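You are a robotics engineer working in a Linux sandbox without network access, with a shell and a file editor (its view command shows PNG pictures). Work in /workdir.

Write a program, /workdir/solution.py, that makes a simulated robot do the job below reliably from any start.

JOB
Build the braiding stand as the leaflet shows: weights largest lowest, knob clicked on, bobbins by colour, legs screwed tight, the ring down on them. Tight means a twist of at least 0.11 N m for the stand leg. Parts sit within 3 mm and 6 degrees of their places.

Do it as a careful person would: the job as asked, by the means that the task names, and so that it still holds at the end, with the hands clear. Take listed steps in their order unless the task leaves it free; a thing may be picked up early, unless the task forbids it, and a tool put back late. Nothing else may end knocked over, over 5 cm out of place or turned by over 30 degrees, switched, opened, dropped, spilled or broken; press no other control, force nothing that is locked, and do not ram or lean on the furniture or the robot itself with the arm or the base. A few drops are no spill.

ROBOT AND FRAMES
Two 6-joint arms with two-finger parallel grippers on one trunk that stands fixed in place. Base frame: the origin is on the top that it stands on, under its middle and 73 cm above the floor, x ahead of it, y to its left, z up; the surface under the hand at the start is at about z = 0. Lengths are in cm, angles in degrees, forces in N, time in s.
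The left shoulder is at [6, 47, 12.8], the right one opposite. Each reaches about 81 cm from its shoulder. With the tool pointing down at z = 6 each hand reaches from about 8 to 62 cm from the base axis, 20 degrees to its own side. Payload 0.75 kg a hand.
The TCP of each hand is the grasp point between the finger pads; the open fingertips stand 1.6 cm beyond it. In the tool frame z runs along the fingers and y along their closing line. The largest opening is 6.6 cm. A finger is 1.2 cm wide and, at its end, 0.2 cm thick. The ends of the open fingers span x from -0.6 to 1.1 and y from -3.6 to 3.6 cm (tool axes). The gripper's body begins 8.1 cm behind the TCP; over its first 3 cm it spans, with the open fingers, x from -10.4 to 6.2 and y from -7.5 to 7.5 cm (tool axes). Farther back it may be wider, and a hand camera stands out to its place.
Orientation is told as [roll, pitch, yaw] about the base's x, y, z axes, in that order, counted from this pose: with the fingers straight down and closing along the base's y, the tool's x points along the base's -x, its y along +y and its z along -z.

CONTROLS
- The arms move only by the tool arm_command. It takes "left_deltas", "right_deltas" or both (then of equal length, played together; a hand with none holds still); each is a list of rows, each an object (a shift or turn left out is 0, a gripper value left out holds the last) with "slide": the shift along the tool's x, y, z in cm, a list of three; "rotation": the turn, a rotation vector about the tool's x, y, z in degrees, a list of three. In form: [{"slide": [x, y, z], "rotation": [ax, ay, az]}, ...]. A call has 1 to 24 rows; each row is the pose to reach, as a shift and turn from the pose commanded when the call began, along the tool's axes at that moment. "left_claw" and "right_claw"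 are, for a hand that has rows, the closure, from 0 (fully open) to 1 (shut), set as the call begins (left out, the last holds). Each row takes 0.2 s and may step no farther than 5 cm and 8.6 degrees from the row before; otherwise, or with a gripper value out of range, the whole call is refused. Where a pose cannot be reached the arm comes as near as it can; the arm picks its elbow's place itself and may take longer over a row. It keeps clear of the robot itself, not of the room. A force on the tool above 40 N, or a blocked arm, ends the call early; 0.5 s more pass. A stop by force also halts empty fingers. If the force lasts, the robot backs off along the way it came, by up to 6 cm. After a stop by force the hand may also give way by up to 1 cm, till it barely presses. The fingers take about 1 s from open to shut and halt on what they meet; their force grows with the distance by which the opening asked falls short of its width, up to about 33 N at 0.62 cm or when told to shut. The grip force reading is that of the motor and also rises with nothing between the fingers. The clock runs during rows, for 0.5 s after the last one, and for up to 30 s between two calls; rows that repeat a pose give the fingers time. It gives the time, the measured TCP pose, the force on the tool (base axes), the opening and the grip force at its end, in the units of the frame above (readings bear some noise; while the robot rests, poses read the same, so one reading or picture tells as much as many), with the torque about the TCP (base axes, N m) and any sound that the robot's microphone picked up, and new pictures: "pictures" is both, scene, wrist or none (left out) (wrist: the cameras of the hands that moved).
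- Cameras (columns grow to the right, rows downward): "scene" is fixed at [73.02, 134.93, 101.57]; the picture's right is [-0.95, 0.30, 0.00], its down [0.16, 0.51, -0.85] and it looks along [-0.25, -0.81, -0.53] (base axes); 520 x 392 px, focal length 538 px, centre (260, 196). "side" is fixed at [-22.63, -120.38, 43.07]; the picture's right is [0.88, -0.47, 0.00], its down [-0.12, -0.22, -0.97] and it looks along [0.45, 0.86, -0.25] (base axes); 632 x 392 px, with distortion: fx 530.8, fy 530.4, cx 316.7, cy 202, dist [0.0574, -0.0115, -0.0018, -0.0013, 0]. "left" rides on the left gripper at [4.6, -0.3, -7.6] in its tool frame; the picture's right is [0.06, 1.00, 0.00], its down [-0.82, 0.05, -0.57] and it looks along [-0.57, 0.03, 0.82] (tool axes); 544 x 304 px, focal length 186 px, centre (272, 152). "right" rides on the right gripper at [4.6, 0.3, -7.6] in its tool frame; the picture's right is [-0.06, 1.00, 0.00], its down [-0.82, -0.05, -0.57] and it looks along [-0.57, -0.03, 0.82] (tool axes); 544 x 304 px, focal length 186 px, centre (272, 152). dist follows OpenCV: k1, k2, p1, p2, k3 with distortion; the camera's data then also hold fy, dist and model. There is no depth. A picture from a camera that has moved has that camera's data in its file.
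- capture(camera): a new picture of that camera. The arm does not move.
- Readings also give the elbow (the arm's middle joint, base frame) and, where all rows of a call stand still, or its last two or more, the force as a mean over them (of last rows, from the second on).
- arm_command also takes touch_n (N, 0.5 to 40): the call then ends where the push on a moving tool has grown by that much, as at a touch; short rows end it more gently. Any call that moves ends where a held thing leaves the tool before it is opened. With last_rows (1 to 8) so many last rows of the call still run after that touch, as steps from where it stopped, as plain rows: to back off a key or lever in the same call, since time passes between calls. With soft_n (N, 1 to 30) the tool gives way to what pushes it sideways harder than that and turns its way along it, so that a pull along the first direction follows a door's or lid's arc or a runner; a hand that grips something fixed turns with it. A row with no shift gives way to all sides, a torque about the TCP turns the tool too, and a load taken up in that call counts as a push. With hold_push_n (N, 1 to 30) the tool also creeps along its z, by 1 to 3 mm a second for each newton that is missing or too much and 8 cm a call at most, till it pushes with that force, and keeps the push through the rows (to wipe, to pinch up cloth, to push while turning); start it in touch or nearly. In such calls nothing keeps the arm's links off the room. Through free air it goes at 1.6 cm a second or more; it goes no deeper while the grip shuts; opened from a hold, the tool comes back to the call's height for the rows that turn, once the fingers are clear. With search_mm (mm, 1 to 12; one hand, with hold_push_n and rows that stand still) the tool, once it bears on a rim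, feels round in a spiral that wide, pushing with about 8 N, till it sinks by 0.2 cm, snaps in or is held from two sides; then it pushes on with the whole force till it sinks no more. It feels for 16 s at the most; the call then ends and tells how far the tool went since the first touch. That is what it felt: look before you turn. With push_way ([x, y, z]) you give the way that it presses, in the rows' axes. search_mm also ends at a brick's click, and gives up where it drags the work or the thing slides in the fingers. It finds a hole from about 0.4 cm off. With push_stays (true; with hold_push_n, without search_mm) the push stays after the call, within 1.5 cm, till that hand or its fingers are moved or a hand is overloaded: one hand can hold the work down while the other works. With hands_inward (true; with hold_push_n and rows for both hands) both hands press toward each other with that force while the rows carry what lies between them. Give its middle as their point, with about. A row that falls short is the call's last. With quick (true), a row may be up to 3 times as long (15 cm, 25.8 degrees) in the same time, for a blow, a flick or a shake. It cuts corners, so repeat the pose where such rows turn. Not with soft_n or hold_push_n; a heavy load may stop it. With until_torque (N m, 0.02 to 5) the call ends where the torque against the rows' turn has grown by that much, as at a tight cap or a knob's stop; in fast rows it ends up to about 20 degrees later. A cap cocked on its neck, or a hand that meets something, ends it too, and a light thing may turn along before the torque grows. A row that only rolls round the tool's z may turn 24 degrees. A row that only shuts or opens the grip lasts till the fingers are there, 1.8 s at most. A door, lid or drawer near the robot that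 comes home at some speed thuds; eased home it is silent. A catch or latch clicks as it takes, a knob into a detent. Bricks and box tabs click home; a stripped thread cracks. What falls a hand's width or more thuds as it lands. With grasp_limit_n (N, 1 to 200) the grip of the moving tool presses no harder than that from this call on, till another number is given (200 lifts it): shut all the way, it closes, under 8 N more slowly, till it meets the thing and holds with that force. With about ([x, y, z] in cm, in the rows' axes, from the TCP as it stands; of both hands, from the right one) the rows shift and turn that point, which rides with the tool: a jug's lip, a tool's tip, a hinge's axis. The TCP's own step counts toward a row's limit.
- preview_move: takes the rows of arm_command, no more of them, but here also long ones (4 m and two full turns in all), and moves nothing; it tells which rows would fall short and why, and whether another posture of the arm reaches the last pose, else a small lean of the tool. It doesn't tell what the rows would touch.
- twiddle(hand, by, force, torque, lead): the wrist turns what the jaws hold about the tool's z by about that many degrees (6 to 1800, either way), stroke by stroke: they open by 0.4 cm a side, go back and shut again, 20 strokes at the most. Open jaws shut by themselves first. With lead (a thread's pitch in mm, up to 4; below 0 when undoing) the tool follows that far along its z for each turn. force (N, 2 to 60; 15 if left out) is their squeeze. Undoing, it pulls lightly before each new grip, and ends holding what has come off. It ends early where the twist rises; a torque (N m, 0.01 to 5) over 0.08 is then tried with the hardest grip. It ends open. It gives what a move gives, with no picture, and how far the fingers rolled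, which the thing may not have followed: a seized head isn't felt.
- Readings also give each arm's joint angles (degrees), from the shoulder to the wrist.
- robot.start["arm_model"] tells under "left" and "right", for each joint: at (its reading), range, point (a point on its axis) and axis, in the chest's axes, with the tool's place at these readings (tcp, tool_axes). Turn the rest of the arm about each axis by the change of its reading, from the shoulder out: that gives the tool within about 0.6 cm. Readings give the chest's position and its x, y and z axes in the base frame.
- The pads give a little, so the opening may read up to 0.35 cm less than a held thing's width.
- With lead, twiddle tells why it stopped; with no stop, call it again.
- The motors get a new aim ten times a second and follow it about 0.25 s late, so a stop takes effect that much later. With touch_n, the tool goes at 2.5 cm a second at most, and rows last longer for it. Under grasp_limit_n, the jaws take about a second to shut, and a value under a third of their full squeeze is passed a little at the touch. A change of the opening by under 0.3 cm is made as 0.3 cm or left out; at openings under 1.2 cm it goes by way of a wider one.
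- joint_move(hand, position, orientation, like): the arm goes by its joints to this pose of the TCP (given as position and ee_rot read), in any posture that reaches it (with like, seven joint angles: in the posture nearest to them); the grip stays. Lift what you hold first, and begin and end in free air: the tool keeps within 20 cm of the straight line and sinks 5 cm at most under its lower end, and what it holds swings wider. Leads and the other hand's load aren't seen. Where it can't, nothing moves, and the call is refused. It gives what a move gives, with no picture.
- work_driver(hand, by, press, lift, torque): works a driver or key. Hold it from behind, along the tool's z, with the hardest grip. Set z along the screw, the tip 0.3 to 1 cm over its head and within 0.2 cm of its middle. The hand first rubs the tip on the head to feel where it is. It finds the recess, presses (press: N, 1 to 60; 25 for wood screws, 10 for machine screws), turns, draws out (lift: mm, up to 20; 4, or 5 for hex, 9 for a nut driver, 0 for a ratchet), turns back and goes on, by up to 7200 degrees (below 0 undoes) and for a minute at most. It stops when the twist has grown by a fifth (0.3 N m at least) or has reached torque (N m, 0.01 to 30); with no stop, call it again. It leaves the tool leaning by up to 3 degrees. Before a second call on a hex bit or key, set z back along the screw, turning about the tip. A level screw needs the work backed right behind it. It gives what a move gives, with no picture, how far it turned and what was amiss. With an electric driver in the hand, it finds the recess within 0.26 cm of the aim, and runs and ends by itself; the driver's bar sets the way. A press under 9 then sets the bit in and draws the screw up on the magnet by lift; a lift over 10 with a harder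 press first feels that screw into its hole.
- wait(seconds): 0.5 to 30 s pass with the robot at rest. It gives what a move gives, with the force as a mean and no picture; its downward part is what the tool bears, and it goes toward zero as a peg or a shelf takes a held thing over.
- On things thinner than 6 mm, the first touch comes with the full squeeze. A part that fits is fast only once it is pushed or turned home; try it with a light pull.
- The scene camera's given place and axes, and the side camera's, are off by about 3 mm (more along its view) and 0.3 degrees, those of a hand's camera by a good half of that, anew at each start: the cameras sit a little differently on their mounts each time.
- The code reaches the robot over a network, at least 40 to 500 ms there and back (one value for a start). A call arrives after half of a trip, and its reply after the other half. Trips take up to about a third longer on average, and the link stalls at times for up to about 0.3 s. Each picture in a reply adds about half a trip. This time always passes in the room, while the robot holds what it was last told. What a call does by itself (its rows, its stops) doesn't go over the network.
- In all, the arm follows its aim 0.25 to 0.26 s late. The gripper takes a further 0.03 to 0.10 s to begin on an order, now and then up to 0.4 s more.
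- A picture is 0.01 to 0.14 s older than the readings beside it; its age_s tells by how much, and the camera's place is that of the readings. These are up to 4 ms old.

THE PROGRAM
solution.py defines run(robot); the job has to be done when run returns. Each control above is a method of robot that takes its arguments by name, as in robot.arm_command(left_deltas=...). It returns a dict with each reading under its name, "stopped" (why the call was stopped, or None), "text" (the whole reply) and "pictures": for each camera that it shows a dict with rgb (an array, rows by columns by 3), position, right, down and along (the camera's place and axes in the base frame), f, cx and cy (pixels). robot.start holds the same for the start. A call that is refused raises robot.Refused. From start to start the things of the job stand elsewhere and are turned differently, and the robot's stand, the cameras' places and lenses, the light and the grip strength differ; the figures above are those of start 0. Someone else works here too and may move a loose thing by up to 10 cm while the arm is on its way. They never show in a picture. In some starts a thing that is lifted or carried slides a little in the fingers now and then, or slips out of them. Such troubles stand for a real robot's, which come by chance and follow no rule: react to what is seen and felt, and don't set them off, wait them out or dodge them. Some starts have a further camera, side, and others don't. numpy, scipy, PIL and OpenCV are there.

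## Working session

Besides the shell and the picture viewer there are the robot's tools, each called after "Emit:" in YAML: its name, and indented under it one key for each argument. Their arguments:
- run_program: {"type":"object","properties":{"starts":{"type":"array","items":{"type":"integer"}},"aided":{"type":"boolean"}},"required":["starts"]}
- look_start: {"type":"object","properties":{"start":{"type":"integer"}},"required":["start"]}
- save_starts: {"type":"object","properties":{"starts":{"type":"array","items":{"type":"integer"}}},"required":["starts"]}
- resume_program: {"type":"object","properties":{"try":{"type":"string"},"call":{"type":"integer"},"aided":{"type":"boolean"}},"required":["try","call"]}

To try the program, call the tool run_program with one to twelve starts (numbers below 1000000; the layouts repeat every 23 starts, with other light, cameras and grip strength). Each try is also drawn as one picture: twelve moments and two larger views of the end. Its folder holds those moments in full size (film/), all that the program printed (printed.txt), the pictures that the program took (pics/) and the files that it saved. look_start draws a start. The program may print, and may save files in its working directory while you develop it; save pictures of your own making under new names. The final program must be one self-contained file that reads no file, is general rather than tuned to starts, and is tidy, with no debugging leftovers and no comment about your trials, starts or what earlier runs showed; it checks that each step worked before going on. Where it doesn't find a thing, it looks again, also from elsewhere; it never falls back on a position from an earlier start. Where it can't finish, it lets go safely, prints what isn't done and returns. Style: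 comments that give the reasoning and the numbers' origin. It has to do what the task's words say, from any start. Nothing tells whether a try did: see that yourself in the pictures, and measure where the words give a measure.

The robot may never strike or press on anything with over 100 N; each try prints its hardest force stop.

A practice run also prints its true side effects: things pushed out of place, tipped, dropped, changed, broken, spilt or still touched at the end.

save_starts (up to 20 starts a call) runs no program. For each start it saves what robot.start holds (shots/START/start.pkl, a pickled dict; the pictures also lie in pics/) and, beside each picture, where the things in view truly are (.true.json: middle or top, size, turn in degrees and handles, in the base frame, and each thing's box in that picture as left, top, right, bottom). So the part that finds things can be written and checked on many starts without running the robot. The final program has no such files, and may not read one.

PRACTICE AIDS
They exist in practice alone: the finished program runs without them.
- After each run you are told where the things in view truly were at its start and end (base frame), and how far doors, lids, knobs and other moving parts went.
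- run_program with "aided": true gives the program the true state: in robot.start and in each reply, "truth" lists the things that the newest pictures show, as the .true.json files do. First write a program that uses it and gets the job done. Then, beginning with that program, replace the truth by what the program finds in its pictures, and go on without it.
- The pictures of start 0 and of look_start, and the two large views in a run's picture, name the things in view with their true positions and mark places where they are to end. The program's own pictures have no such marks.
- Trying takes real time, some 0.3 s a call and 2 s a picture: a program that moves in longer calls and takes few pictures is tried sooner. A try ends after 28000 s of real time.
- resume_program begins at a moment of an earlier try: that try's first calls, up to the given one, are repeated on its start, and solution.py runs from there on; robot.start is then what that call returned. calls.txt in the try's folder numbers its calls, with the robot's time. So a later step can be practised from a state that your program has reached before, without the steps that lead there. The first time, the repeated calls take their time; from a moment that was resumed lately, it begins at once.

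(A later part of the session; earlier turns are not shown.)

```bash
cd /workdir && sed -n 1380,1760p solution.py
```

```text
        return self.kind is other.kind and self.overlaps(other)


class Bench:
    """The robot's picture of the table, and the moves that keep it up to date."""

    def __init__(self, robot):
        self.left, self.right = self.arms = Arm(robot, 'left'), Arm(robot, 'right')
        self.calibration = Calibration(self.arms)
        self.loose = []             # Parts; the less sure ones may overlap others
        self.refuted = []           # Parts that a close look or a grip did not bear out
        self.leads = {}             # for each kind, where one of them has last gone astray
        self.effort = 0             # how often the table was searched for the part that is next
        self.seated = []            # (kind, place in the base's frame)
        self.rack = []              # obstacles that stay when the legs have left it
        self.room = self.strangers = np.zeros((0, 4))
        self.margin = 0             # added around the room and the robot after a hand was stopped
        self.ceiling = 17           # the hands stay above this till the table has been surveyed
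        self.parked, self.working = set(), self.left

    @property
    def base(self):
        return self.calibration.base

    @property
    def missing(self):
        return KIT[len(self.seated):]

    def refute(self, part):
        self.refuted.append(part)
        self.leads[part.kind] = part.place

    def refutations(self, part):
        return sum(other.kind is part.kind and norm(other.place - part.place) < 1 for other in self.refuted)

    def credit(self, part):
        """How sure a part is; less so if its spot looks more like something else, or has misled before."""
        rival = any(other.worth > part.worth and other.overlaps(part) for other in self.loose)
        return min(part.worth, .8) - .12 * rival - .15 * self.refutations(part)

    def sure_parts(self, kind):
        """The loose parts of a kind that can be counted on; no more than the kit has left."""
        parts = [part for part in self.loose if part.kind is kind and self.credit(part) > SURE]
        return sorted(parts, key=lambda part: -part.worth)[:self.missing.count(kind)]

    def on_base(self, cylinders):
        return np.array([(*carry(self.base, (x, y, 0))[:2], radius, top) for x, y, radius, top in cylinders])

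    def stand(self):
        """Cylinders for all that rises from the board."""
        return self.on_base([(0, 0, .4, ROD_TOP)] + [(*at, .25, PIN_TOP) for at in PINS]
                            + [(*at, .4, STUD_TOP) for at in STUDS]
                            + [(*seat[:2], kind.radius, seat[2] + kind.height) for kind, seat in self.seated])

    def obstacles(self, without=None):
        """All that a hand must keep clear of, but for the part that it is after."""
        solid = [without] if without else []
        for part in sorted(self.loose, key=lambda part: -part.worth):
            if part.worth > .55 and not any(part.overlaps(other) for other in solid):
                solid.append(part)
        loose = [part.cylinders for part in solid]
        strangers = self.strangers[clearance(self.strangers, np.vstack(loose + [ROBOT])) > 2]
        # The board counts as 0.3 cm lower than it is, since the fingertips have to work just over it.
        rim = [rot_z(90 * k)[:2, :2] @ (BOARD - 1, along) for k in range(4) for along in np.arange(-10.5, 10, 1.5)]
        board = self.on_base([(*at, 1, BOARD_TOP - .3) for at in rim] + [(0, 0, BOARD, BOARD_TOP - .3)])
        unseen = [(0, 0, 999, self.ceiling)] if self.ceiling else []
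        return np.vstack([np.vstack([ROBOT, self.room]) + (0, 0, self.margin, 0), board, self.stand(), strangers,
                          *loose[bool(without):], *self.rack, *unseen])

    def travel(self, arm, goal, lift=0):
        """Moves a hand to a pose; the other arm makes room first."""
        self.park(self.left if arm is self.right else self.right)
        self.parked.discard(arm)
        self.working = arm
        arm.renew_aim()
        arm.tour(find_route(arm, goal, self.obstacles(), lift))

    def park(self, arm):
        """Puts a hand high in front of its own shoulder."""
        if arm not in self.parked:
            self.working = arm
            arm.renew_aim()
            arm.tour(find_route(arm, pose(arm.shoulder + (28, 0, 16), tool_axes(0)), self.obstacles(), 2))
            self.parked.add(arm)

    def views_of(self, arm, aims, distance):
        """Pictures of the table around each (x, y, yaw) that the arm can look at."""
        views = []
        for x, y, yaw in aims:
            tool = gaze(arm, np.array([x, y, 0.]), distance, yaw)
            if tool is not None and crowding(tool, hand_points(OPEN), self.obstacles()) < BLOCKED / 2:
                self.travel(arm, tool)
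                if not arm.load:
                    arm.grip(OPEN)
                views.append(arm.look())
        return views

    def find_base(self, arm, doubt, known=True):
        """Finds the board from high up, looking first where it was last seen or in the table's middle."""
        x, y = self.base[:2, 3] if known else (30, 4)
        yaw = bearing(np.array([x, y, 0]) - arm.shoulder)
        for shift in ((0, 0), (-8, 0), (0, 12), (0, -12), (10, 0), (0, 26), (0, -26)):
            for view in self.views_of(arm, [(x + shift[0], y + shift[1], yaw)], 44):
                place, score = match_wood([view], BOARD_TOP, board_shape, range(0, 90, 3))
                if score < (.35 if known else .6):
                    continue
                if known:       # the board looks alike at each quarter turn
                    place[2] = self.calibration.state[32] + wrap(place[2] - self.calibration.state[32], 90)
                    self.calibration.loosen(doubt)
                else:
                    self.calibration.set_base(place, doubt)
                start = inverse(view.camera) @ pose((*place[:2], 0), rot_z(place[2]))
                if self.calibration.observe(view, base_pieces(self.seated), start=start):
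                    return view
        raise Failure('the base was not found')

    def calibrate(self, arm):
        """Looks at the base from the postures in which the arm will work on it."""
        centre = self.base[:3, 3]
        yaw = bearing(centre - arm.shoulder)
        views = []
        for back, height, lean, twist in ((8, 22, 0, 0), (4, 15, 0, 0), (5, 14, 0, 65), (5, 14, 0, -65), (8, 12, 30, 0)):
            tool = pose(centre - back * heading(yaw) + height * UP, tool_axes(yaw + twist, lean))
            for _ in range(30):
                if arm.margin(tool) < 5:
                    tool[:3, 3] -= heading(yaw)
                elif crowding(tool, hand_points(OPEN), self.obstacles()) > 0:
                    tool[2, 3] += 1
            self.travel(arm, tool)
            views.append(arm.look())
            self.calibration.observe(views[-1], base_pieces())
        return views

    def find_triangle(self, views):
        """Turns the base's frame so that the red triangle, 10.5 cm from the rod, lies on its -y side."""
        redness = []
        for quarter in range(4):
            patch = carry(self.base @ pose(axes=rot_z(90 * quarter)), grid(BOARD_TOP, (-2, 2.1), (-10.9, -9.8), .2))
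            steps = []
            for view in views:
                colours, seen = view.colours(patch)
                if seen.all():
                    red = (colours @ REDDER).mean(1)
                    steps.append(red[8:13].mean() - max(red[:4].mean(), red[-4:].mean()))
            redness.append(np.median(steps) if steps else 0)
        if max(redness) < .1:
            raise Failure('the triangle on the base was not found')
        self.calibration.state[32] += 90 * np.argmax(redness)

    def on_table(self, place):
        """False for the base, and for the leaflet with its pictures of the parts."""
        return abs(carry(inverse(self.base), place)).max() > BOARD and clearance(place[None], self.room)[0] > 0

    def note(self, part):
        """Enters a part that was seen beyond doubt in place of all that it overlaps."""
        self.loose = [other for other in self.loose if not other.overlaps(part)] + [part]

    def note_small_parts(self, views):
        """Tells anew which weights, knobs and bobbins stand on what the views show of the table."""
        def outdated(part):     # it takes the sight of bare table to strike off a part that was sure
            middle = part.kind.middle(part.frame)
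            return any(new.worth > SURE and new.repeats(part) for new in fresh) or any(
                view.has_in_sight(middle, part.kind.radius) and (self.credit(part) < SURE or view.is_bare(middle))
                for view in views)

        fresh = [Part(kind, pose(place), worth) for worth, kind, place in find_parts(views)]
        self.loose = [part for part in self.loose if part.kind in (LEG, RING) or not outdated(part)]
        for part in fresh:
            if part.worth > .4 and self.on_table(part.place) and not any(map(part.repeats, self.loose)):
                self.loose.append(part)

    def note_fallen(self, views, kind):
        """Looks among the things that are not accounted for for a part that may lie in any way."""
        sure = [part for other in set(self.missing) for part in self.sure_parts(other)]
        placed = [(part.kind, part.frame) for part in sure] + [(k, self.base @ pose(seat)) for k, seat in self.seated]
        for view, (other, frame) in product(views, placed):
            view.hide(other, frame, 2)
        known = np.vstack([ROBOT, self.stand(), self.room, self.strangers, *self.rack]
                          + [part.cylinders for part in sure])
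        found = []
        for place in strays(views, self.base, known)[:10]:
            fit = self.fit_loose(views, kind, place)
            if fit and worth_of(kind, fit) > .55:
                part = Part(kind, kind.settled(fit.frame), worth_of(kind, fit), views)
                if not any(map(part.overlaps, sure)):
                    found.append((self.credit(part) + .3 * fit.share(), part))
        if found:
            self.note(max(found, key=lambda item: item[0])[1])

    def fit_loose(self, views, kind, place, hints=()):
        """Fits a part that may have fallen; it can only be propped up beside something else."""
        others = [part.cylinders for part in self.loose if part.worth > SURE and norm((part.place - place)[:2]) > 1.5]
        from_rim = abs(abs(carry(inverse(self.base), place))[:2].max() - BOARD)
        room = min(from_rim, clearance(place[None], np.vstack([self.stand(), self.room, *self.rack, *others]))[0])
        return fit_fallen(views, kind, place, self.base, room < max(kind.radius, kind.height / 2) + 1, hints)

    def note_large_parts(self, views):
        self.loose = [part for part in self.loose if part.kind not in (LEG, RING)]
        legs = [(place, worth) for place, worth in find_legs(views) if self.on_table(place)]
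        if self.ceiling:        # as long as nothing has been touched, the legs show where the rack is
            self.rack = [(*place[:2], *size) for place, _ in legs for size in ((2.8, RACK_TOP), (.4, RACK_TOP + 2.5))]
        for place, worth in legs:
            racked = clearance(place[None], np.reshape(self.rack, (-1, 4)))[0] < -1
            self.loose.append(Part(LEG, pose(place + racked * RACK_TOP * UP), worth))
        ring = find_ring(views, self.base)
        if ring is not None:
            self.loose.append(Part(RING, pose(ring[:3, 3], rot_z(bearing(ring[:, 0]))), 1))

    def survey_left(self, distance=42):
        return self.views_of(self.left, [(42, 28, 0), (28, 28, 0), (14, 28, 0), (20, 28, -45), (22, 36, -90),
                                         (22, 22, -90)], distance)

    def survey_right(self, distance=35):
        """Two sweeps at right angles; the strips are 0.4 of the distance wide and overlap."""
        step = distance / 3.5
        return self.views_of(self.right, [(33, y, 90) for y in np.arange(4, -50, -step)]
                             + [(x, -26, 0) for x in np.arange(58, 2, -step)], distance)

    def explore(self):
        """Calibrates both arms on the base and finds everything on the table."""
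        base_views = [self.find_base(self.left, 5, known=False)]
        left_views = self.survey_left()
        self.note_large_parts(left_views)
        self.ceiling = 5        # with the legs known, only low parts are left to find
        base_views += self.calibrate(self.left)
        base_views += [self.find_base(self.right, .05)] + self.calibrate(self.right)
        self.find_triangle(base_views + left_views)
        self.ceiling = 17
        views = self.survey_right()
        self.note_large_parts(left_views)       # once more, with the finished calibration
        self.note_small_parts(views + left_views)
        self.ceiling = None
        known = np.vstack([self.obstacles(), (*self.base[:2, 3], BOARD, 0)])
        self.room, self.strangers = find_clutter(views + left_views, known)
        self.loose = [part for part in self.loose if self.on_table(part.place)]
        # What resembles a part of which enough were found is something else, also when one goes astray.
        for kind in set(KIT):
            sure = self.sure_parts(kind)
            if len(sure) == KIT.count(kind):
                self.refuted += [part for part in self.loose if part.kind is kind and not any(map(part.repeats, sure))]

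    def views_around(self, place):
        """Four views from different sides of the table within some 15 cm of a place."""
        arm = min(self.arms, key=lambda arm: norm(place - arm.shoulder))
        yaw = bearing(place - arm.shoulder)
        return self.views_of(arm, [(*(place + along * heading(yaw))[:2], yaw + twist)
                                   for along, twist in ((-7, 0), (0, 60), (0, -60), (7, 0))], 30)

    def search_for(self, kind, near, effort):
        """Looks for a part again: around where it was, then on the board, then all over the table."""
        large = kind in (LEG, RING)
        views = self.views_around(near) if near is not None else []
        if effort > 0 or near is None:
            views += self.views_around(self.base[:3, 3])
        if effort > 1 or large:
            wide = self.survey_left(42 - 2 * effort)
            self.note_large_parts(wide)
            views += wide
        if effort > large:
            views += self.survey_right(35 if effort < 3 else 26)
        self.note_small_parts(views)
        if kind is not RING and len(self.sure_parts(kind)) < self.missing.count(kind):
            self.note_fallen(views, kind)
# ---------------------------------------------------------------- building

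class Builder(Bench):
    """Carries out the leaflet's steps, and checks each."""

    # ---- taking a part

    def look_closely(self, view, part):
        """The part as a close view shows it, or None. Whatever else lies there is noted instead."""
        kind, fits, views = part.kind, [], [view, *part.views]
        self.loose.remove(part)
        if kind is RING:
            spread = spread_of((1, 1, .2), (.2, .2, 4))
            fits.append((kind, view.fit_placed(kind.pieces, part.frame, spread, (12, 8, 5, 3, 2, 2))))
        elif part.stands:
            fits.append((kind, fit_standing(view, kind, part.place, .45 if kind is LEG else .25)))
        if kind is KNOB or not part.stands:     # from afar a toppled knob looks much like a standing one
            fits.append((kind, self.fit_loose(views, kind, part.place, [part.frame])))
        tried = []
        for other, place in suspects(view) if kind not in (LEG, RING) else ():
            near = norm((place - part.place)[:2])
            fresh = not any(other is k and norm(place - p) < .6 for k, p in tried)
            if fresh and (near < 2.5 and other in self.missing or other is kind and near < 12):
                tried.append((other, place))
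                fits.append((other, fit_standing(view, other, place, .25)))
        found = []
        for other, fit in sorted((item for item in fits if item[1]), key=lambda item: -item[1].merit()):
            seen = Part(other, other.settled(fit.frame), 1 + fit.share(), views)
            # Weights and knob have look-alikes in the other kit, so they must fit better.
            enough = .75 if other in WEIGHTS and seen.stands else .66 if other is KNOB and seen.stands else .5
            if fit.share() > enough and has_its_colour(view, other, seen.frame) and not any(map(seen.overlaps, found)):
                self.note(seen)
                found.append(seen)
        return min((p for p in found if p.kind is kind), key=lambda p: norm(p.place - part.place), default=None)

    def take(self, part, move):
        """Picks a part up as planned; returns False if it does not lie as the plan had it."""
        arm, kind, tool = move.arm, part.kind, move.source @ move.hold
        over = part.top + 3 + TIP - tool[2, 3]
        self.travel(arm, raised(tool, over + 2 * self.refutations(part)))
        arm.grip(OPEN)
        seen = self.look_closely(arm.look(), part)
        if seen is None:
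            self.refute(part)
            return False
        frame = kind.alike(seen.frame, move.source)
        change, tool = difference(frame @ move.hold, tool), frame @ move.hold
        if norm(change[:3]) > 1.2 or norm(change[3:]) > 15:
            return False
        arm.grip(kind.opening)
        arm.tour(plumb_line(arm, tool, np.linspace(over - 1, .7, 4)), 2.)
        pinch = np.array([0, 0, 1.])
        arm.poise(tool, pinch, .5, .12)
        arm.sink(pinch, carry(tool, pinch)[2] + .15)
        arm.relax()
        # The fingers centre the part and square it with their faces; along these it stays as it is.
        offset = difference(inverse(arm.tool()) @ frame, inverse(move.hold))
        held = displaced(inverse(move.hold), offset * [1, 0, 1, 0, 1, kind is RING])
        arm.grip(0)
        self.loose.remove(seen)
        give = .8 if kind in BOBBINS.values() else .45      # the pads give by 0.35 cm, and so does thread
        if not -give < arm.width - kind.width < .25:
            self.refute(seen)
            arm.grip(kind.opening)
            arm.tour(plumb_line(arm, arm.tool(), np.linspace(0, over, 5)[1:]), 2.)
            return False
        arm.load, arm.held = kind, held
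        arm.tour(plumb_line(arm, arm.tool(), (1, 2, 3, 4)), 1.5, free=False)
        return True

    def measure_hold(self, view):
        """Fits the held part in a view: it can slide and swing between the pads, but not across them."""
        arm = view.arm
        kind, back = arm.load, inverse(arm.lens())
        guess, axes = back @ arm.held, back[:3, :3]
        lever = np.eye(6)       # it swings about where it is pinched
        lever[:3, 3:] = np.radians(np.cross(np.eye(3), guess[:3, 3] - carry(back, UP * (kind.height < 3)))).T
        fits = []
        for slide, swing, handicap in ((.25, 3, 0), (.6, 12, .8)):
            spread = lever @ spread_of((slide, .08, slide), (1, swing, 2 if kind is RING else .01), axes) @ lever.T
            for x, angle, z in box((0, -slide, slide), (0, -swing, swing), (0, -slide, slide)):
                start = displaced(guess, lever @ np.r_[axes @ (x, 0, z), axes @ (0, angle, 0)])
                fit = view.fit(kind.in_hand, guess, spread, (6, 4, 3, 2, 2), view.fingers, start)
                # The larger the change and the fewer the edge points, the better it has to fit.
                change = difference(fit.frame, guess)
                surprise = handicap + .1 * change @ np.linalg.solve(spread, change)
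                fits.append((fit.share() - surprise / np.sqrt(len(fit.good) + 1), fit))
        fit = max(fits, key=lambda item: item[0])[1]
        if fit.share() > .45:
            arm.held = arm.lens() @ fit.frame

    def look_at_load(self, arm):
        """Measures how the part now sits in the fingers, and tells whether the base is in its place."""
        view = arm.look()
        if arm.has_lost_load():
            raise Failure(f'the {arm.load.name} has left the fingers')
        self.measure_hold(view)
        view.hide(arm.load, arm.tool() @ arm.held, 5)
        seen = self.calibration.observe(view, base_pieces(self.seated))
        return seen

    @staticmethod
    def tool_for(arm, frame):
        """The tool's pose that brings the held part to a frame."""
        return frame @ inverse(arm.held)

    def stance_costs(self, arm, frames, rise):
        return stance_costs(arm, arm.load, inverse(arm.held), frames, rise, self.obstacles())

    def let_go(self, arm):
        """Opens without pressing on anything, and rises clear of the part."""
        part = Part(arm.load, arm.tool() @ arm.held, 1)
        arm.relax()
        arm.load = None
        arm.grip(part.kind.opening)
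        over = part.top + 1.5 - carry(arm.tool(), FINGERTIPS)[2]
        arm.tour(plumb_line(arm, arm.tool(), np.linspace(0, over, 5)[1:]), 2.)
```

```bash
cd /workdir && sed -n 1760,2110p solution.py
```

```text
    # ---- putting it on the table

    def free_places(self, kind, cost, count):
        """The cheapest places, 5 cm apart, that have room on the table for a part and the fingers."""
        places, chosen = grid(0, (8, 50), (-40, 40), 2.).reshape(-1, 3), []
        for at in sorted(places[clearance(places, self.obstacles()) > kind.radius + 2.2], key=cost):
            if len(chosen) < count and all(norm(at - other) > 5 for other in chosen):
                chosen.append(at)
        return chosen

    def put_down(self, arm, places):
        """Stands the held part on the one of these places that suits the hand best."""
        kind = arm.load
        for rise in (3, .6):        # a look in between tells how it sits in the fingers by now
            frames = [frame for at in places for frame in set_downs(kind, inverse(arm.held), pose(at))]
            costs = self.stance_costs(arm, frames, 1)
            if costs.min(initial=np.inf) > BLOCKED:
                raise Failure(f'there is no room to put the {kind.name} down')
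            costs += [norm(turn_of((self.tool_for(arm, frame) @ inverse(arm.tool()))[:3, :3])) / 30 for frame in frames]
            frame, places = frames[costs.argmin()], [places[costs.argmin() // len(YAWS)]]
            self.travel(arm, self.tool_for(arm, raised(frame, rise)))
            self.look_at_load(arm)
        arm.sink(arm.held[:3, 3], -.5)
        frame = arm.tool() @ arm.held
        upright = pose(frame[:3, 3] * (1, 1, 0), rot_z(bearing(frame[:, 0])))
        self.note(Part(kind, kind.settled(frame) if by_its_ends(inverse(arm.held)) else upright, 1))
        self.let_go(arm)

    def set_aside(self, arm):
        """Stands what the hand holds on the table nearby, well within its reach."""
        def cost(place):
            return norm(place - here) + 3 * max(0, norm(place - arm.shoulder) - 50)

        here = arm.tool()[:3, 3]
        if arm.load:
            self.put_down(arm, self.free_places(arm.load, cost, 8))

    def relay(self, part, target, rise):
        """The best Move to a place on the table from which a second one leads on, costed with both."""
        def span(place):
            return max(50, *(norm((place - arm.shoulder)[:2]) for arm in self.arms)) + .05 * norm(place - part.place)

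        best, obstacles = Move(), self.obstacles(part)
        # Either both arms reach the place, or it is close by and only serves to stand the part up.
        for place in (self.free_places(part.kind, span, 4)
                      + self.free_places(part.kind, lambda at: norm(at - part.place), 1 if part.stands else 4)):
            first = best_move(self.arms, part.kind, part.frame, pose(place), 1, obstacles)
            if first.cost + 3 < best.cost:
                first.cost += 3 + best_move(self.arms, part.kind, pose(place), target, rise, obstacles).cost
                best = min(best, first, key=lambda move: move.cost)
        return best

    # ---- putting it on its peg

    def better_twist(self, arm, frame, rise):
        """A part that has swung in the fingers needs another lean of the hand, maybe from another side."""
        twists = YAWS[::6 if arm.load is RING else 1]
        costs = self.stance_costs(arm, [frame @ pose(axes=rot_z(twist)) for twist in twists], rise)
        if costs.min() > BLOCKED:
            raise Failure(f'the {arm.load.name} sits askew in the fingers')
        return twists[costs.argmin()] if costs[0] > costs.min() + 4 else 0

    def foot_from(self, arm, seat):
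        """Where the held part's foot is, counted from a seat in the base's frame."""
        return carry(inverse(self.base) @ arm.tool(), arm.held[:3, 3]) - seat

    def thread(self, arm, seat, top, yaw):
        """Lowers the held part over its peg; `seat` is in the base's frame, `top` the peg's height.

        The base stands loose and would be dragged along by a part that feels around on the peg.
        So the part comes straight down, and if it lands on the peg it lifts and tries anew where
        the hole is most likely to be, given the places at which it was not.
        """
        def frame(height, aside=(0, 0)):
            return self.base @ pose((*seat[:2] + aside, height), rot_z(yaw))

        # The pictures place part and peg to about 0.1 cm, and the chamfers catch about 0.13 cm.
        spots = grid(0, (-.48, .5), (-.48, .5), .04).reshape(-1, 3)[:, :2]
        belief = 1 / (1 + (norm(spots, axis=1) / .2) ** 2) ** 3
        catch = np.exp(-(cdist(spots, spots) / .16) ** 2)
        kind, gap = arm.load, None
        for _ in range(14):
            twist = self.better_twist(arm, frame(seat[2]), top + .8 - seat[2])
            if twist or gap is None:
                yaw, gap = yaw + twist, 2
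                self.travel(arm, self.tool_for(arm, frame(top + gap)))
            elif gap == 2:
                gap = .8
                arm.straight(self.tool_for(arm, frame(top + gap)))
            else:
                foot, aside = arm.held[:3, 3], spots[np.argmax(catch @ belief)]
                arm.poise(self.tool_for(arm, frame(top, aside)), foot, .6, .05)
                arm.nudge(top - .1 - arm.slopes_at(foot)[0][2])
                tried = [self.foot_from(arm, seat)[:2]]
                entered = arm.sink(foot, top - .7)
                if entered:
                    return
                tried.append(self.foot_from(arm, seat)[:2])     # pressing slides it by about 0.1 cm
                belief *= 1 - .85 * np.exp(-(cdist(spots, tried).min(1) / .14) ** 4)
                self.calibration.loosen(.03)
                arm.nudge(top + gap - arm.slopes_at(foot)[0][2])
            # The ring hides the base; it goes by the view that was taken just before it was lifted.
            if not self.look_at_load(arm) and gap < 2 and kind is not RING:
                raise Failure('the base is not where it was')
        raise Failure(f'the {kind.name} does not go onto its peg')

    def mount(self, arm, seat, top, yaw):
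        """Threads the held part on, lowers it to its seat and lets go once a picture shows it there."""
        kind, arm.heard = arm.load, ''
        self.thread(arm, seat, top, yaw)
        # A leg rests on its thread, 0.4 cm up, till it is screwed down.
        foot, rest = arm.held[:3, 3], seat[2] + (.4 if kind is LEG else 0)
        if arm.slopes_at(foot)[0][2] > rest + 1:
            frame = arm.tool() @ arm.held
            frame[:3, 3] = carry(self.base, (*seat[:2], rest + .3))
            arm.straight(self.tool_for(arm, frame), .8, free=False)
        arm.sink(foot, rest + (-.3 if kind in (KNOB, LEG, RING) else .15))
        self.calibration.loosen(.2)
        if kind is KNOB:
            arm.press(32)
        else:
            arm.relax()
            self.look_at_load(arm)
            miss = self.foot_from(arm, (*seat[:2], rest))
            # The ring is pressed home later; weights and bobbins fit loosely and slide down by themselves.
            if norm(miss[:2]) > .5 or miss[2] > {LEG: .55, RING: .9}.get(kind, 1.2):
                raise Failure(f'the {kind.name} does not reach its seat')
        self.seated.append((kind, seat))
        self.let_go(arm)

    def push(self, place, width, force):
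        """Presses on a place with the fingertips so far apart; tells how far above it they stayed."""
        arm = self.working
        axes = tool_axes(bearing(place - arm.shoulder))
        tool = within_reach(arm, pose(place - TIP * axes[:, 2], axes), FINGERTIPS)
        self.travel(arm, raised(tool, 3))
        arm.grip(width)
        arm.straight(raised(tool, 1.2))
        arm.poise(tool, FINGERTIPS, 1, .1)
        arm.sink(FINGERTIPS, place[2] - 1)
        arm.press(force)
        height = carry(arm.tool(), box((-.6, .6), (0,), (TIP,)))[:, 2].min()
        arm.relax()
        arm.tour(plumb_line(arm, arm.tool(), (1, 2, 3)), 2.)
        self.calibration.loosen(.2)
        return height - place[2]

    def click_knob(self):
        """A weak grip slides on the knob before the catch takes; then the shut fingertips press it."""
        if 'snap' not in self.working.heard:
            kind, seat = self.seated[-1]
            self.push(carry(self.base, seat + kind.height * UP), 0, 32)
        if 'snap' not in self.working.heard:
            raise Failure('the knob was not heard to click')

    def settle_ring(self):
        """Presses on both sides of the bore: where the ring's middle is down, all of it is."""
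        kind, seat = self.seated[-1]
        if self.push(carry(self.base, seat + kind.height * UP), OPEN, 14) > .3:
            raise Failure('the ring does not go down on the legs')

    # ---- from the table to the seat

    def plan(self, parts, seat, top):
        """The easiest of these parts, a Move for it, and whether that ends at the seat or on the table."""
        target, rise = self.base @ pose(seat), top + .8 - seat[2]
        part, move = min(((part, best_move(self.arms, part.kind, part.frame, target, rise, self.obstacles(part)))
                          for part in parts), key=lambda pair: pair[1].cost)
        # A leg topples easily, so it is stood on the table only if nothing else helps.
        relay = self.relay(part, target, rise) if move.cost > (BLOCKED if part.kind is LEG else 7) else move
        return (part, move, True) if move.cost <= relay.cost else (part, relay, False)

    def choose(self, kind, seat, top):
        """Plans for the surest part of this kind in reach, and looks harder and harder if there is none."""
        def rank(part):     # what has fallen may lie in the way of its twin
            return self.credit(part) + .2 * (self.credit(part) > .6 and not part.stands)

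        while True:
            astray = kind in self.leads and len(self.sure_parts(kind)) < self.missing.count(kind)
            parts = [part for part in self.loose if part.kind is kind and self.credit(part) > .58 - .05 * self.effort]
            while parts and (self.effort or not astray):
                best = [part for part in parts if rank(part) > max(map(rank, parts)) - .08]
                part, move, direct = self.plan(best, seat, top)
                if move.cost < BLOCKED * (1 + part.stands + self.effort / 3):       # the obstacles are drawn large
                    return part, move, direct
                parts.remove(part)
                part.worth = min(part.worth, .6)    # so the next search tells anew how it lies
            if self.effort == 4:
                raise GivenUp(f'the {kind.name} was not found within reach')
            self.search_for(kind, self.leads.get(kind), self.effort)
            self.effort += 1

    def install(self, kind, seat, top):
        """Finds a part of this kind and mounts it, by way of the table where no one arm reaches both."""
        seat, count, trouble = np.array(seat, float), len(self.seated), f'the {kind.name} could not be picked up'
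        self.effort = misses = 0
        for _ in range(14):
            try:
                if misses > 1:      # a fresh grip may do better
                    self.set_aside(self.working)
                if not self.working.load:
                    misses, (part, move, direct) = 0, self.choose(kind, seat, top)
                    if kind is RING and direct:
                        self.look_at_stand(move.arm, move.target @ move.hold)
                    if not self.take(part, move):
                        continue
                    self.effort = 0
                if direct:
                    self.mount(move.arm, seat, top, bearing((inverse(self.base) @ move.target)[:, 0]))
                else:
                    self.put_down(move.arm, [kind.middle(move.target) * (1, 1, 0)])
            except Failure as failure:
                trouble, misses = str(failure), misses + 1
                if self.recover() and self.has_landed(kind, seat):
                    self.seated.append((kind, seat))
            if len(self.seated) > count:
                return
        raise GivenUp(trouble)

    def has_landed(self, kind, seat):
        """Whether a part that has slipped out near its peg has slid down onto its seat."""
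        arm, frame, views = self.working, self.base @ pose(seat), []
        if norm((self.leads[kind] - frame[:3, 3])[:2]) < 4:
            yaw = bearing(frame[:3, 3] - arm.shoulder)
            with suppress(Failure):
                views = self.views_of(arm, [(*frame[:2, 3], yaw + twist) for twist in (0, 60)], seat[2] + kind.height + 15)
        if not views:
            return False
        fit = fit_through(views, kind.pieces, frame, spread_of((.1, .1, .3), 1))
        return worth_of(kind, fit) > .65 and norm(difference(fit.frame, frame)[:3]) < .6

    def look_at_stand(self, arm, tool):
        """Calibrates an arm on the base from just over a pose, so that it can go there blind."""
        self.travel(arm, raised(tool, 4))
        arm.grip(OPEN)
        view = arm.look()
        seen = self.calibration.observe(view, base_pieces(self.seated))
        if not seen:
            raise Failure('the base is not where it was')

    def recover(self):
        """Lifts the working hand clear after a mishap and finds the base anew; True if it lost its load."""
        arm = self.working
        lost = arm.load and arm.has_lost_load()
        if lost:
            self.leads[arm.load], arm.load = carry(arm.tool(), arm.held[:3, 3]), None
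        elif not arm.aim_known:
            self.margin = min(self.margin + .5, 2)
        with suppress(Failure):
            if not arm.load:
                arm.grip(arm.width + 1.6)
            arm.tour(plumb_line(arm, arm.tool(), (2, 4, 6, 8)), 1.5, free=False)
            if arm.load is not RING:        # which would hide it
                self.find_base(arm, 2)
        return lost

    # ---- screwing a leg tight

    def screw(self, at):
        """Screws a leg down by strokes of the tool's roll, with the hand upright over it."""
        def upright(arm):
            """The grip's pose: so low that the rail clears the legs' tops by 2 cm, which spares reach."""
            place = carry(self.base, (*at, 11.5))
            return pose(place, tool_axes(bearing(place - arm.shoulder) + 150))

        def twist():
            arm.send([arm.aim + 2.5 * roll, arm.aim + 5 * roll])
            return abs(np.dot(arm.reply[arm.side + '_torque'], arm.tool()[:3, 2]))

        arm, roll = min(self.arms, key=lambda arm: strain(arm, upright(arm))), np.eye(6)[5]
        self.travel(arm, raised(upright(arm), 8.5))
        arm.grip(4.6)
        arm.tour(plumb_line(arm, upright(arm), (6, 4, 2, .3)), 2.)
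        for _ in range(8):      # the thread has 3.2 turns, a stroke 0.8
            arm.renew_aim()
            view = arm.look()
            seen = self.calibration.observe(view, base_pieces(self.seated))
            arm.poise(upright(arm), np.zeros(3), 0, .08)
            arm.grip(0)
            if abs(arm.width - LEG.width) > .5:
                raise Failure('the leg is not between the fingers')
            arm.send([arm.aim + 290 * roll], until_torque=.09)
            # The reading scatters by 0.04 N m, so take the mean of four. The pads slip at about
            # 0.2 N m, which keeps the thread from being stripped.
            twists = [twist() for _ in range(4)] if arm.reply['stopped'] else [0]
            arm.relax()
            arm.grip(3.8)
            self.calibration.loosen(.15)
            if np.mean(twists) >= .14:
                arm.tour(plumb_line(arm, arm.tool(), (2, 4, 6, 8.5)), 2.)
                return
            arm.send([arm.aim + (-150 - arm.q[5]) * roll])
        raise Failure('a leg does not get tight')

    def persist(self, step, *arguments):
        """Tries a step up to three times."""
        for _ in range(3):
            try:
                return step(*arguments)
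            except Failure as failure:
                trouble = str(failure)
                self.recover()
        raise GivenUp(trouble)

    # ---- the leaflet

    def farthest_first(self, places, arm):
        return sorted(places, key=lambda at: -norm(carry(self.base, (*at, 0)) - arm.shoulder))

    def check(self, step, *arguments):
        """Persists at a step whose failure is reported, but is no reason to leave the rest undone."""
        try:
            self.persist(step, *arguments)
        except GivenUp as trouble:
            print('Not done:', trouble)

    def build(self):
        self.persist(self.explore)
        height = BOARD_TOP
        for kind in WEIGHTS + [KNOB]:
            self.install(kind, (0, 0, height), ROD_TOP)
            height += kind.height
        self.check(self.click_knob)
        for colour, kind in BOBBINS.items():
            pins = [at for at, wanted in zip(PINS, PIN_COLOURS) if wanted == colour]
            for at in self.farthest_first(pins, self.right):
                self.install(kind, (*at, BOARD_TOP), PIN_TOP)
        # The far legs come first, while no others stand in the way of the leaning hand.
        for at in self.farthest_first(STUDS, self.left):
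            self.install(LEG, (*at, BOARD_TOP), STUD_TOP)
            self.persist(self.screw, at)
        self.install(RING, (0, 0, BOARD_TOP + LEG_SHOULDER), BOARD_TOP + LEG.height)
        self.check(self.settle_ring)


def run(robot):
    builder = Builder(robot)
    try:
        builder.build()
    except Exception as trouble:        # whatever it is, the hands still have to let go and withdraw
        print('Not done:', trouble)
        print('Not mounted:', ', '.join(kind.name for kind in builder.missing) or 'nothing')
    for arm in sorted(builder.arms, key=lambda arm: arm is not builder.working):
        for step in (builder.set_aside, builder.park):
            with suppress(robot.Refused):
                builder.check(step, arm)
```

```bash
cd /workdir && cat tools/t68.py | head -40; python3 tools/t68.py 2>&1 | tail -30; grep -n '#D$' src/*.py | cut -c1-170; awk 'length>120{print FILENAME": "FNR": "$0}' src/*.py | grep -v '#D$'; cat tools/ed.py; cat tools/mk.sh
```

```text
exec(open('/workdir/tools/env.py').read())
import re
for d in sorted(glob.glob('runs/03[24]*')):
    r=rec(d); C=r['calls']; free=[];tw=[];gf=[];back=[]; side=None
    L=open(d+'/log.txt').read().split('\n')
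    for l in L:
        m=re.match(r'\s*(\d+)\s+TIGHTEN (\w+)',l)
        if m: side=m[2]
        m=re.match(r'\s*(\d+)\s+stroke (\w+)',l)
        if m:
            i=int(m[1])-1; rp=C[i][2]; gf.append(rp[side+'_gripper_force'])
            if m[2]=='False': free.append(rp[side+'_torque'][2])
            else: tw.append([side[0]]+[C[i+k][2][side+'_torque'][2] for k in range(0,5)])
    if tw: print(d[14:],'grip %.0f'%np.mean(gf),'free %.3f+-%.3f'%(np.mean(free),np.std(free)),'plateau %.3f+-%.3f'%(np.mean([t[2:] for t in tw]),np.std([t[2:] for t in tw])),' '.join('%s%.2f'%(t[0],np.mean(t[2:])) for t in tw))
100 grip 27 free 0.030+-0.022 plateau 0.170+-0.043 r0.17
101 grip 27 free 0.024+-0.021 plateau 0.194+-0.030 l0.20 r0.20 l0.17 l0.21
102 grip 21 free 0.017+-0.017 plateau 0.199+-0.030 l0.20 l0.17 l0.20 l0.22
103 grip 28 free 0.037+-0.019 plateau 0.159+-0.061 r0.17 r0.19 l0.19 l0.07 l0.18
104 grip 26 free 0.040+-0.015 plateau 0.219+-0.028 r0.23 r0.21 l0.21 l0.22
105 grip 26 free 0.038+-0.018 plateau 0.164+-0.041 l0.14 l0.18 l0.19 l0.15 l0.17
106 grip 27 free 0.019+-0.018 plateau 0.214+-0.041 l0.21 l0.20 l0.21 l0.23
107 grip 22 free 0.032+-0.019 plateau 0.185+-0.046 r0.22 r0.18 l0.15 l0.18
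108 grip 27 free 0.022+-0.021 plateau 0.199+-0.046 r0.21 r0.18 l0.19 r0.21
109 grip 31 free 0.029+-0.025 plateau 0.217+-0.037 l0.23 r0.20 l0.20 l0.24
110 grip 23 free 0.042+-0.014 plateau 0.193+-0.034 r0.21 r0.20 l0.18 r0.17
111 grip 33 free 0.033+-0.027 plateau 0.191+-0.048 r0.19 r0.20 l0.16 l0.22
112 grip 33 free 0.019+-0.023 plateau 0.198+-0.031 r0.18 r0.20 l0.21 l0.20
113 grip 24 free 0.032+-0.022 plateau 0.169+-0.049 r0.20 r0.17 l0.18 r0.10 r0.19
114 grip 33 free 0.028+-0.017 plateau 0.193+-0.045 r0.21 r0.19 l0.19 l0.18
115 grip 28 free 0.022+-0.022 plateau 0.215+-0.042 r0.24 r0.19 l0.23 l0.20
116 grip 24 free 0.019+-0.019 plateau 0.196+-0.052 r0.22 r0.12 r0.21 l0.21 l0.22
117 grip 33 free 0.023+-0.023 plateau 0.199+-0.042 r0.20 r0.21 l0.20 l0.18
118 grip 31 free 0.031+-0.017 plateau 0.213+-0.037 r0.22 r0.22 l0.22 l0.19
119 grip 31 free 0.032+-0.022 plateau 0.214+-0.049 l0.24 r0.22 l0.19 l0.21
120 grip 30 free 0.025+-0.015 plateau 0.192+-0.048 l0.19 l0.21 l0.13 l0.21 l0.21
121 grip 33 free 0.018+-0.016 plateau 0.201+-0.042 r0.21 r0.21 l0.17 l0.21
122 grip 33 free 0.030+-0.029 plateau 0.221+-0.040 r0.21 r0.24 l0.18 r0.25
123 grip 33 free 0.038+-0.019 plateau 0.211+-0.052 r0.19 r0.17 l0.23 r0.26
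src/b_arm.py:233:            log('   poise %.2f %.2f' % (norm(miss), over))  #D
src/b_arm.py:256:            log('   sink %.2f F %.0f' % (level, self.force[2]))  #D
src/b_arm.py:265:                    log('   press', self.tool()[2, 3], self.force, self.heard)  #D
src/d_base.py:92:        log('  base %.2f %d' % (fit.share(), fit.count), difference(fit.frame, guess))  #D
src/g_plan.py:142:    log('  route %.1f' % least, len(route))  #D
src/h_bench.py:129:                log('board', place, '%.2f' % score)  #D
src/h_bench.py:171:        log('triangle', np.array(redness))  #D
src/h_bench.py:211:                log('  stray', part.place, '%.2f %d %.0f' % (fit.share(), fit.count, tilt_of(fit.frame)))  #D
src/h_bench.py:268:        show_world(self)  #D
src/h_bench.py:292:        show_world(self)  #D
src/i_build.py:29:            log('  close', other.name, '%.2f' % fit.share(), fit.count, seen.place, '%.0f' % tilt_of(seen.frame))  #D
src/i_build.py:35:        shot(view, 'pre', *[(inverse(view.camera) @ p.frame, p.kind.pieces) for p in found])  #D
src/i_build.py:63:        log(' grip %.2f' % arm.width, difference(held, inverse(move.hold)))  #D
src/i_build.py:92:        log('  load %.2f %d' % (fit.share(), fit.count), difference(arm.lens() @ fit.frame, arm.held), arm.width)  #D
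src/i_build.py:104:        shot(view, 'load', (inverse(arm.lens()) @ arm.held, arm.load.pieces), (self.calibration.seen_from(view, self.calibration.state), base_pieces(se
src/i_build.py:182:        log('  stance %.1f best %.1f' % (costs[0], costs.min()))  #D
src/i_build.py:220:                log(' peck', aside, entered, tried[0], self.foot_from(arm, seat))  #D
src/i_build.py:250:            log(' seat', miss, arm.heard)  #D
src/i_build.py:272:        log(' push %.2f' % (height - place[2]), arm.heard)  #D
src/i_build.py:298:        log(' move %.1f relay %.1f' % (move.cost, relay.cost), part.place, '%.0f' % tilt_of(part.frame))  #D
src/i_build.py:325:        log('INSTALL', kind.name, seat)  #D
src/i_build.py:332:                    log('  %s lean %.0f' % (move.arm.side, 180 - tilt_of(move.hold)), move.arm.readings_for(move.source @ move.hold), move.arm.readings
src/i_build.py:343:                log('FAILURE', failure)  #D
src/i_build.py:361:        log('  landed %.2f' % fit.share(), difference(fit.frame, frame))  #D
src/i_build.py:370:        shot(view, 'stand', (self.calibration.seen_from(view, self.calibration.state), base_pieces(self.seated)))  #D
src/i_build.py:404:        log('TIGHTEN', arm.side, arm.readings_for(upright(arm)))  #D
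src/i_build.py:412:            shot(view, 'screw', (self.calibration.seen_from(view, self.calibration.state), base_pieces(self.seated)))  #D
src/i_build.py:418:            log('  stroke', bool(arm.reply['stopped']), arm.q, carry(inverse(self.base) @ arm.tool(), np.zeros(3)) - (*at, 0), arm.width)  #D
src/i_build.py:422:            if len(twists) > 1: log('   twist', np.array(twists), '%.1f' % (arm.aim[5] - arm.q[5]), arm.heard)  #D
src/i_build.py:438:                log('FAILURE', failure)  #D
src/i_build.py:459:            if 'w' in SKIP: break  #D
src/i_build.py:464:            if 'b' in SKIP: break  #D
src/i_build.py:468:        if 'l' in SKIP: return  #D
src/i_build.py:482:        log(traceback.format_exc())  #D
src/c_vision.py: 210:         at = (self.pixels(carry(frame, points)).round().astype(int) + shifts).clip(0, np.array(self.hidden.shape[::-1]) - 1)
src/h_bench.py: 147:         for back, height, lean, twist in ((8, 22, 0, 0), (4, 15, 0, 0), (5, 14, 0, 65), (5, 14, 0, -65), (8, 12, 30, 0)):
src/i_build.py: 357:                 views = self.views_of(arm, [(*frame[:2, 3], yaw + twist) for twist in (0, 60)], seat[2] + kind.height + 15)
def path(k): 
    import glob; return glob.glob('/workdir/src/%s_*.py'%k)[0]
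def sub(k,a,b):
    p=path(k); s=open(p).read(); assert s.count(a)==1,(p,a,s.count(a)); open(p,'w').write(s.replace(a,b))
def between(k,a,b,new):
    p=path(k); s=open(p).read(); assert s.count(a)==1,(p,a,s.count(a)); i=s.index(a); j=s.index(b,i+1) if b else len(s); open(p,'w').write(s[:i]+new+s[j:])
#!/bin/bash
# usage: mk.sh [skip letters w b l] [extra files]
cd /workdir; S="$1"; shift; (cat src/[a-y]_*.py exp/dev.py "$@"; echo; echo "SKIP = '$S'") > solution.py; python3 -c "import ast;ast.parse(open('solution.py').read())"
```

```bash
cd /workdir && sed -n 96,108p src/i_build.py && sed -n 214,226p src/i_build.py && sed -n 364,374p src/i_build.py && sed -n 392,432p src/i_build.py && tail -5 src/h_bench.py && cat exp/dev.py
```

```text
    def look_at_load(self, arm):
        """Measures how the part now sits in the fingers, and tells whether the base is in its place."""
        view = arm.look()
        if arm.has_lost_load():
            raise Failure(f'the {arm.load.name} has left the fingers')
        self.measure_hold(view)
        view.hide(arm.load, arm.tool() @ arm.held, 5)
        seen = self.calibration.observe(view, base_pieces(self.seated))
        shot(view, 'load', (inverse(arm.lens()) @ arm.held, arm.load.pieces), (self.calibration.seen_from(view, self.calibration.state), base_pieces(self.seated)))  #D
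        return seen

    @staticmethod
    def tool_for(arm, frame):
            else:
                foot, aside = arm.held[:3, 3], spots[np.argmax(catch @ belief)]
                arm.poise(self.tool_for(arm, frame(top, aside)), foot, .6, .05)
                arm.nudge(top - .1 - arm.slopes_at(foot)[0][2])
                tried = [self.foot_from(arm, seat)[:2]]
                entered = arm.sink(foot, top - .7)
                log(' peck', aside, entered, tried[0], self.foot_from(arm, seat))  #D
                if entered:
                    return
                tried.append(self.foot_from(arm, seat)[:2])     # pressing slides it by about 0.1 cm
                belief *= 1 - .85 * np.exp(-(cdist(spots, tried).min(1) / .14) ** 4)
                self.calibration.loosen(.03)
                arm.nudge(top + gap - arm.slopes_at(foot)[0][2])
    def look_at_stand(self, arm, tool):
        """Calibrates an arm on the base from just over a pose, so that it can go there blind."""
        self.travel(arm, raised(tool, 4))
        arm.grip(OPEN)
        view = arm.look()
        seen = self.calibration.observe(view, base_pieces(self.seated))
        shot(view, 'stand', (self.calibration.seen_from(view, self.calibration.state), base_pieces(self.seated)))  #D
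        if not seen:
            raise Failure('the base is not where it was')

    def recover(self):
    def screw(self, at):
        """Screws a leg down by strokes of the tool's roll, with the hand upright over it."""
        def upright(arm):
            """The grip's pose: so low that the rail clears the legs' tops by 2 cm, which spares reach."""
            place = carry(self.base, (*at, 11.5))
            return pose(place, tool_axes(bearing(place - arm.shoulder) + 150))

        def twist():
            arm.send([arm.aim + 2.5 * roll, arm.aim + 5 * roll])
            return abs(np.dot(arm.reply[arm.side + '_torque'], arm.tool()[:3, 2]))

        arm, roll = min(self.arms, key=lambda arm: strain(arm, upright(arm))), np.eye(6)[5]
        log('TIGHTEN', arm.side, arm.readings_for(upright(arm)))  #D
        self.travel(arm, raised(upright(arm), 8.5))
        arm.grip(4.6)
        arm.tour(plumb_line(arm, upright(arm), (6, 4, 2, .3)), 2.)
        for _ in range(8):      # the thread has 3.2 turns, a stroke 0.8
            arm.renew_aim()
            view = arm.look()
            seen = self.calibration.observe(view, base_pieces(self.seated))
            shot(view, 'screw', (self.calibration.seen_from(view, self.calibration.state), base_pieces(self.seated)))  #D
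            arm.poise(upright(arm), np.zeros(3), 0, .08)
            arm.grip(0)
            if abs(arm.width - LEG.width) > .5:
                raise Failure('the leg is not between the fingers')
            arm.send([arm.aim + 290 * roll], until_torque=.09)
            log('  stroke', bool(arm.reply['stopped']), arm.q, carry(inverse(self.base) @ arm.tool(), np.zeros(3)) - (*at, 0), arm.width)  #D
            # The reading scatters by 0.04 N m, so take the mean of four. The pads slip at about
            # 0.2 N m, which keeps the thread from being stripped.
            twists = [twist() for _ in range(4)] if arm.reply['stopped'] else [0]
            if len(twists) > 1: log('   twist', np.array(twists), '%.1f' % (arm.aim[5] - arm.q[5]), arm.heard)  #D
            arm.relax()
            arm.grip(3.8)
            self.calibration.loosen(.15)
            if np.mean(twists) >= .14:
                arm.tour(plumb_line(arm, arm.tool(), (2, 4, 6, 8.5)), 2.)
                return
            arm.send([arm.aim + (-150 - arm.q[5]) * roll])
        raise Failure('a leg does not get tight')

    def persist(self, step, *arguments):
            views += self.survey_right(35 if effort < 3 else 26)
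        self.note_small_parts(views)
        if kind is not RING and len(self.sure_parts(kind)) < self.missing.count(kind):
            self.note_fallen(views, kind)
        show_world(self)  #D

# ================================================================ development only
import pickle, time, traceback
np.set_printoptions(precision=2, suppress=True, linewidth=200)
LOG = open('log.txt', 'w') if 'NOLOG' not in globals() else None
REC = None
def log(*a):
    if LOG: print('%4d' % (len(REC.calls) if REC else 0), *a, file=LOG, flush=True)
class Recorder:
    def __init__(s, robot):
        s.robot, s.start, s.Refused, s.calls = robot, robot.start, robot.Refused, []
    def __getattr__(s, name):
        f = getattr(s.robot, name)
        def call(**kw):
            r = f(**kw); slim = dict(r)
            if r.get('pictures'):
                slim['pictures'] = {k: {**p, 'rgb': cv2.imencode('.png', p['rgb'], [cv2.IMWRITE_PNG_COMPRESSION, 1])[1]} for k, p in r['pictures'].items()}
            s.calls.append((name, kw, slim))
            if r.get('stopped') or r.get('heard'): log('** stopped:', r.get('stopped'), 'heard:', r.get('heard'))
            return r
        return call
    def dump(s, **more):
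        pickle.dump(dict(start=s.start, calls=s.calls, **more), open('rec.pkl', 'wb'))
STATES = {}
def shot(view, tag, *models, s=2):
    if not LOG: return
    o = cv2.resize(view.rgb, None, fx=s, fy=s, interpolation=cv2.INTER_CUBIC)
    for frame, pieces in models:
        for p in pieces:
            c = carry(frame, in_front(frame, p.corners))
            if len(c) < 3: continue
            h = cv2.convexHull(view.pixels(c).astype(np.float32))
            cv2.polylines(o, [(((h + .5) * s - .5).clip(-3e4, 3e4) * 16).astype(np.int32)], True, (0, 0, 255), 1, cv2.LINE_AA, 4)
    cv2.imwrite('s%04d_%s.jpg' % (len(REC.calls), tag), o[..., ::-1], [cv2.IMWRITE_JPEG_QUALITY, 90])
    import copy
    STATES[len(REC.calls)] = dict(state=BUILDER.calibration.state.copy(), spread=BUILDER.calibration.spread.copy(), held=view.arm.held, load=view.arm.load and view.arm.load.name, seated=[(k.name, p) for k, p in BUILDER.seated])
def show_world(b):
    if not LOG: return
    o = np.full((800, 560, 3), 255, np.uint8); f = lambda p: (int(60 + p[0] * 6), int(370 - p[1] * 6))
    for x, y, r, t in sorted(b.obstacles().tolist(), key=lambda c: c[3]):
        if r < 100: cv2.circle(o, f((x, y)), max(1, int(r * 6)), (int(max(0, 230 - t * 8)),) * 3, -1)
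    for p in b.loose:
        if p.worth > .5: cv2.putText(o, '%s%.0f' % (p.kind.name[:3], p.worth * 100), f(p.place), 0, .4, (0, 0, 255))
    cv2.imwrite('s%04d_world.jpg' % len(REC.calls), o)
    log('world', [(p.kind.name, p.place.round(1).tolist(), round(float(p.worth), 2)) for p in b.loose if p.worth > .55])
plain_run, plain_init, plain_print = run, Builder.__init__, print
def noted_init(s, robot):
    global BUILDER
    BUILDER = s; plain_init(s, robot)
Builder.__init__ = noted_init
def print(*a, **k):
    plain_print(*a, **k)
    if 'file' not in k: log('NOT DONE', *a)
def run(robot):
    global REC
    REC = Recorder(robot); t0 = time.time()
    try:
        plain_run(REC); log('DONE')
    except Exception:
        log(traceback.format_exc()); plain_print(traceback.format_exc()[-400:])
    finally:
        log('real %.0f cpu %.0f' % (time.time() - t0, time.process_time())); REC.dump(states=STATES)
```

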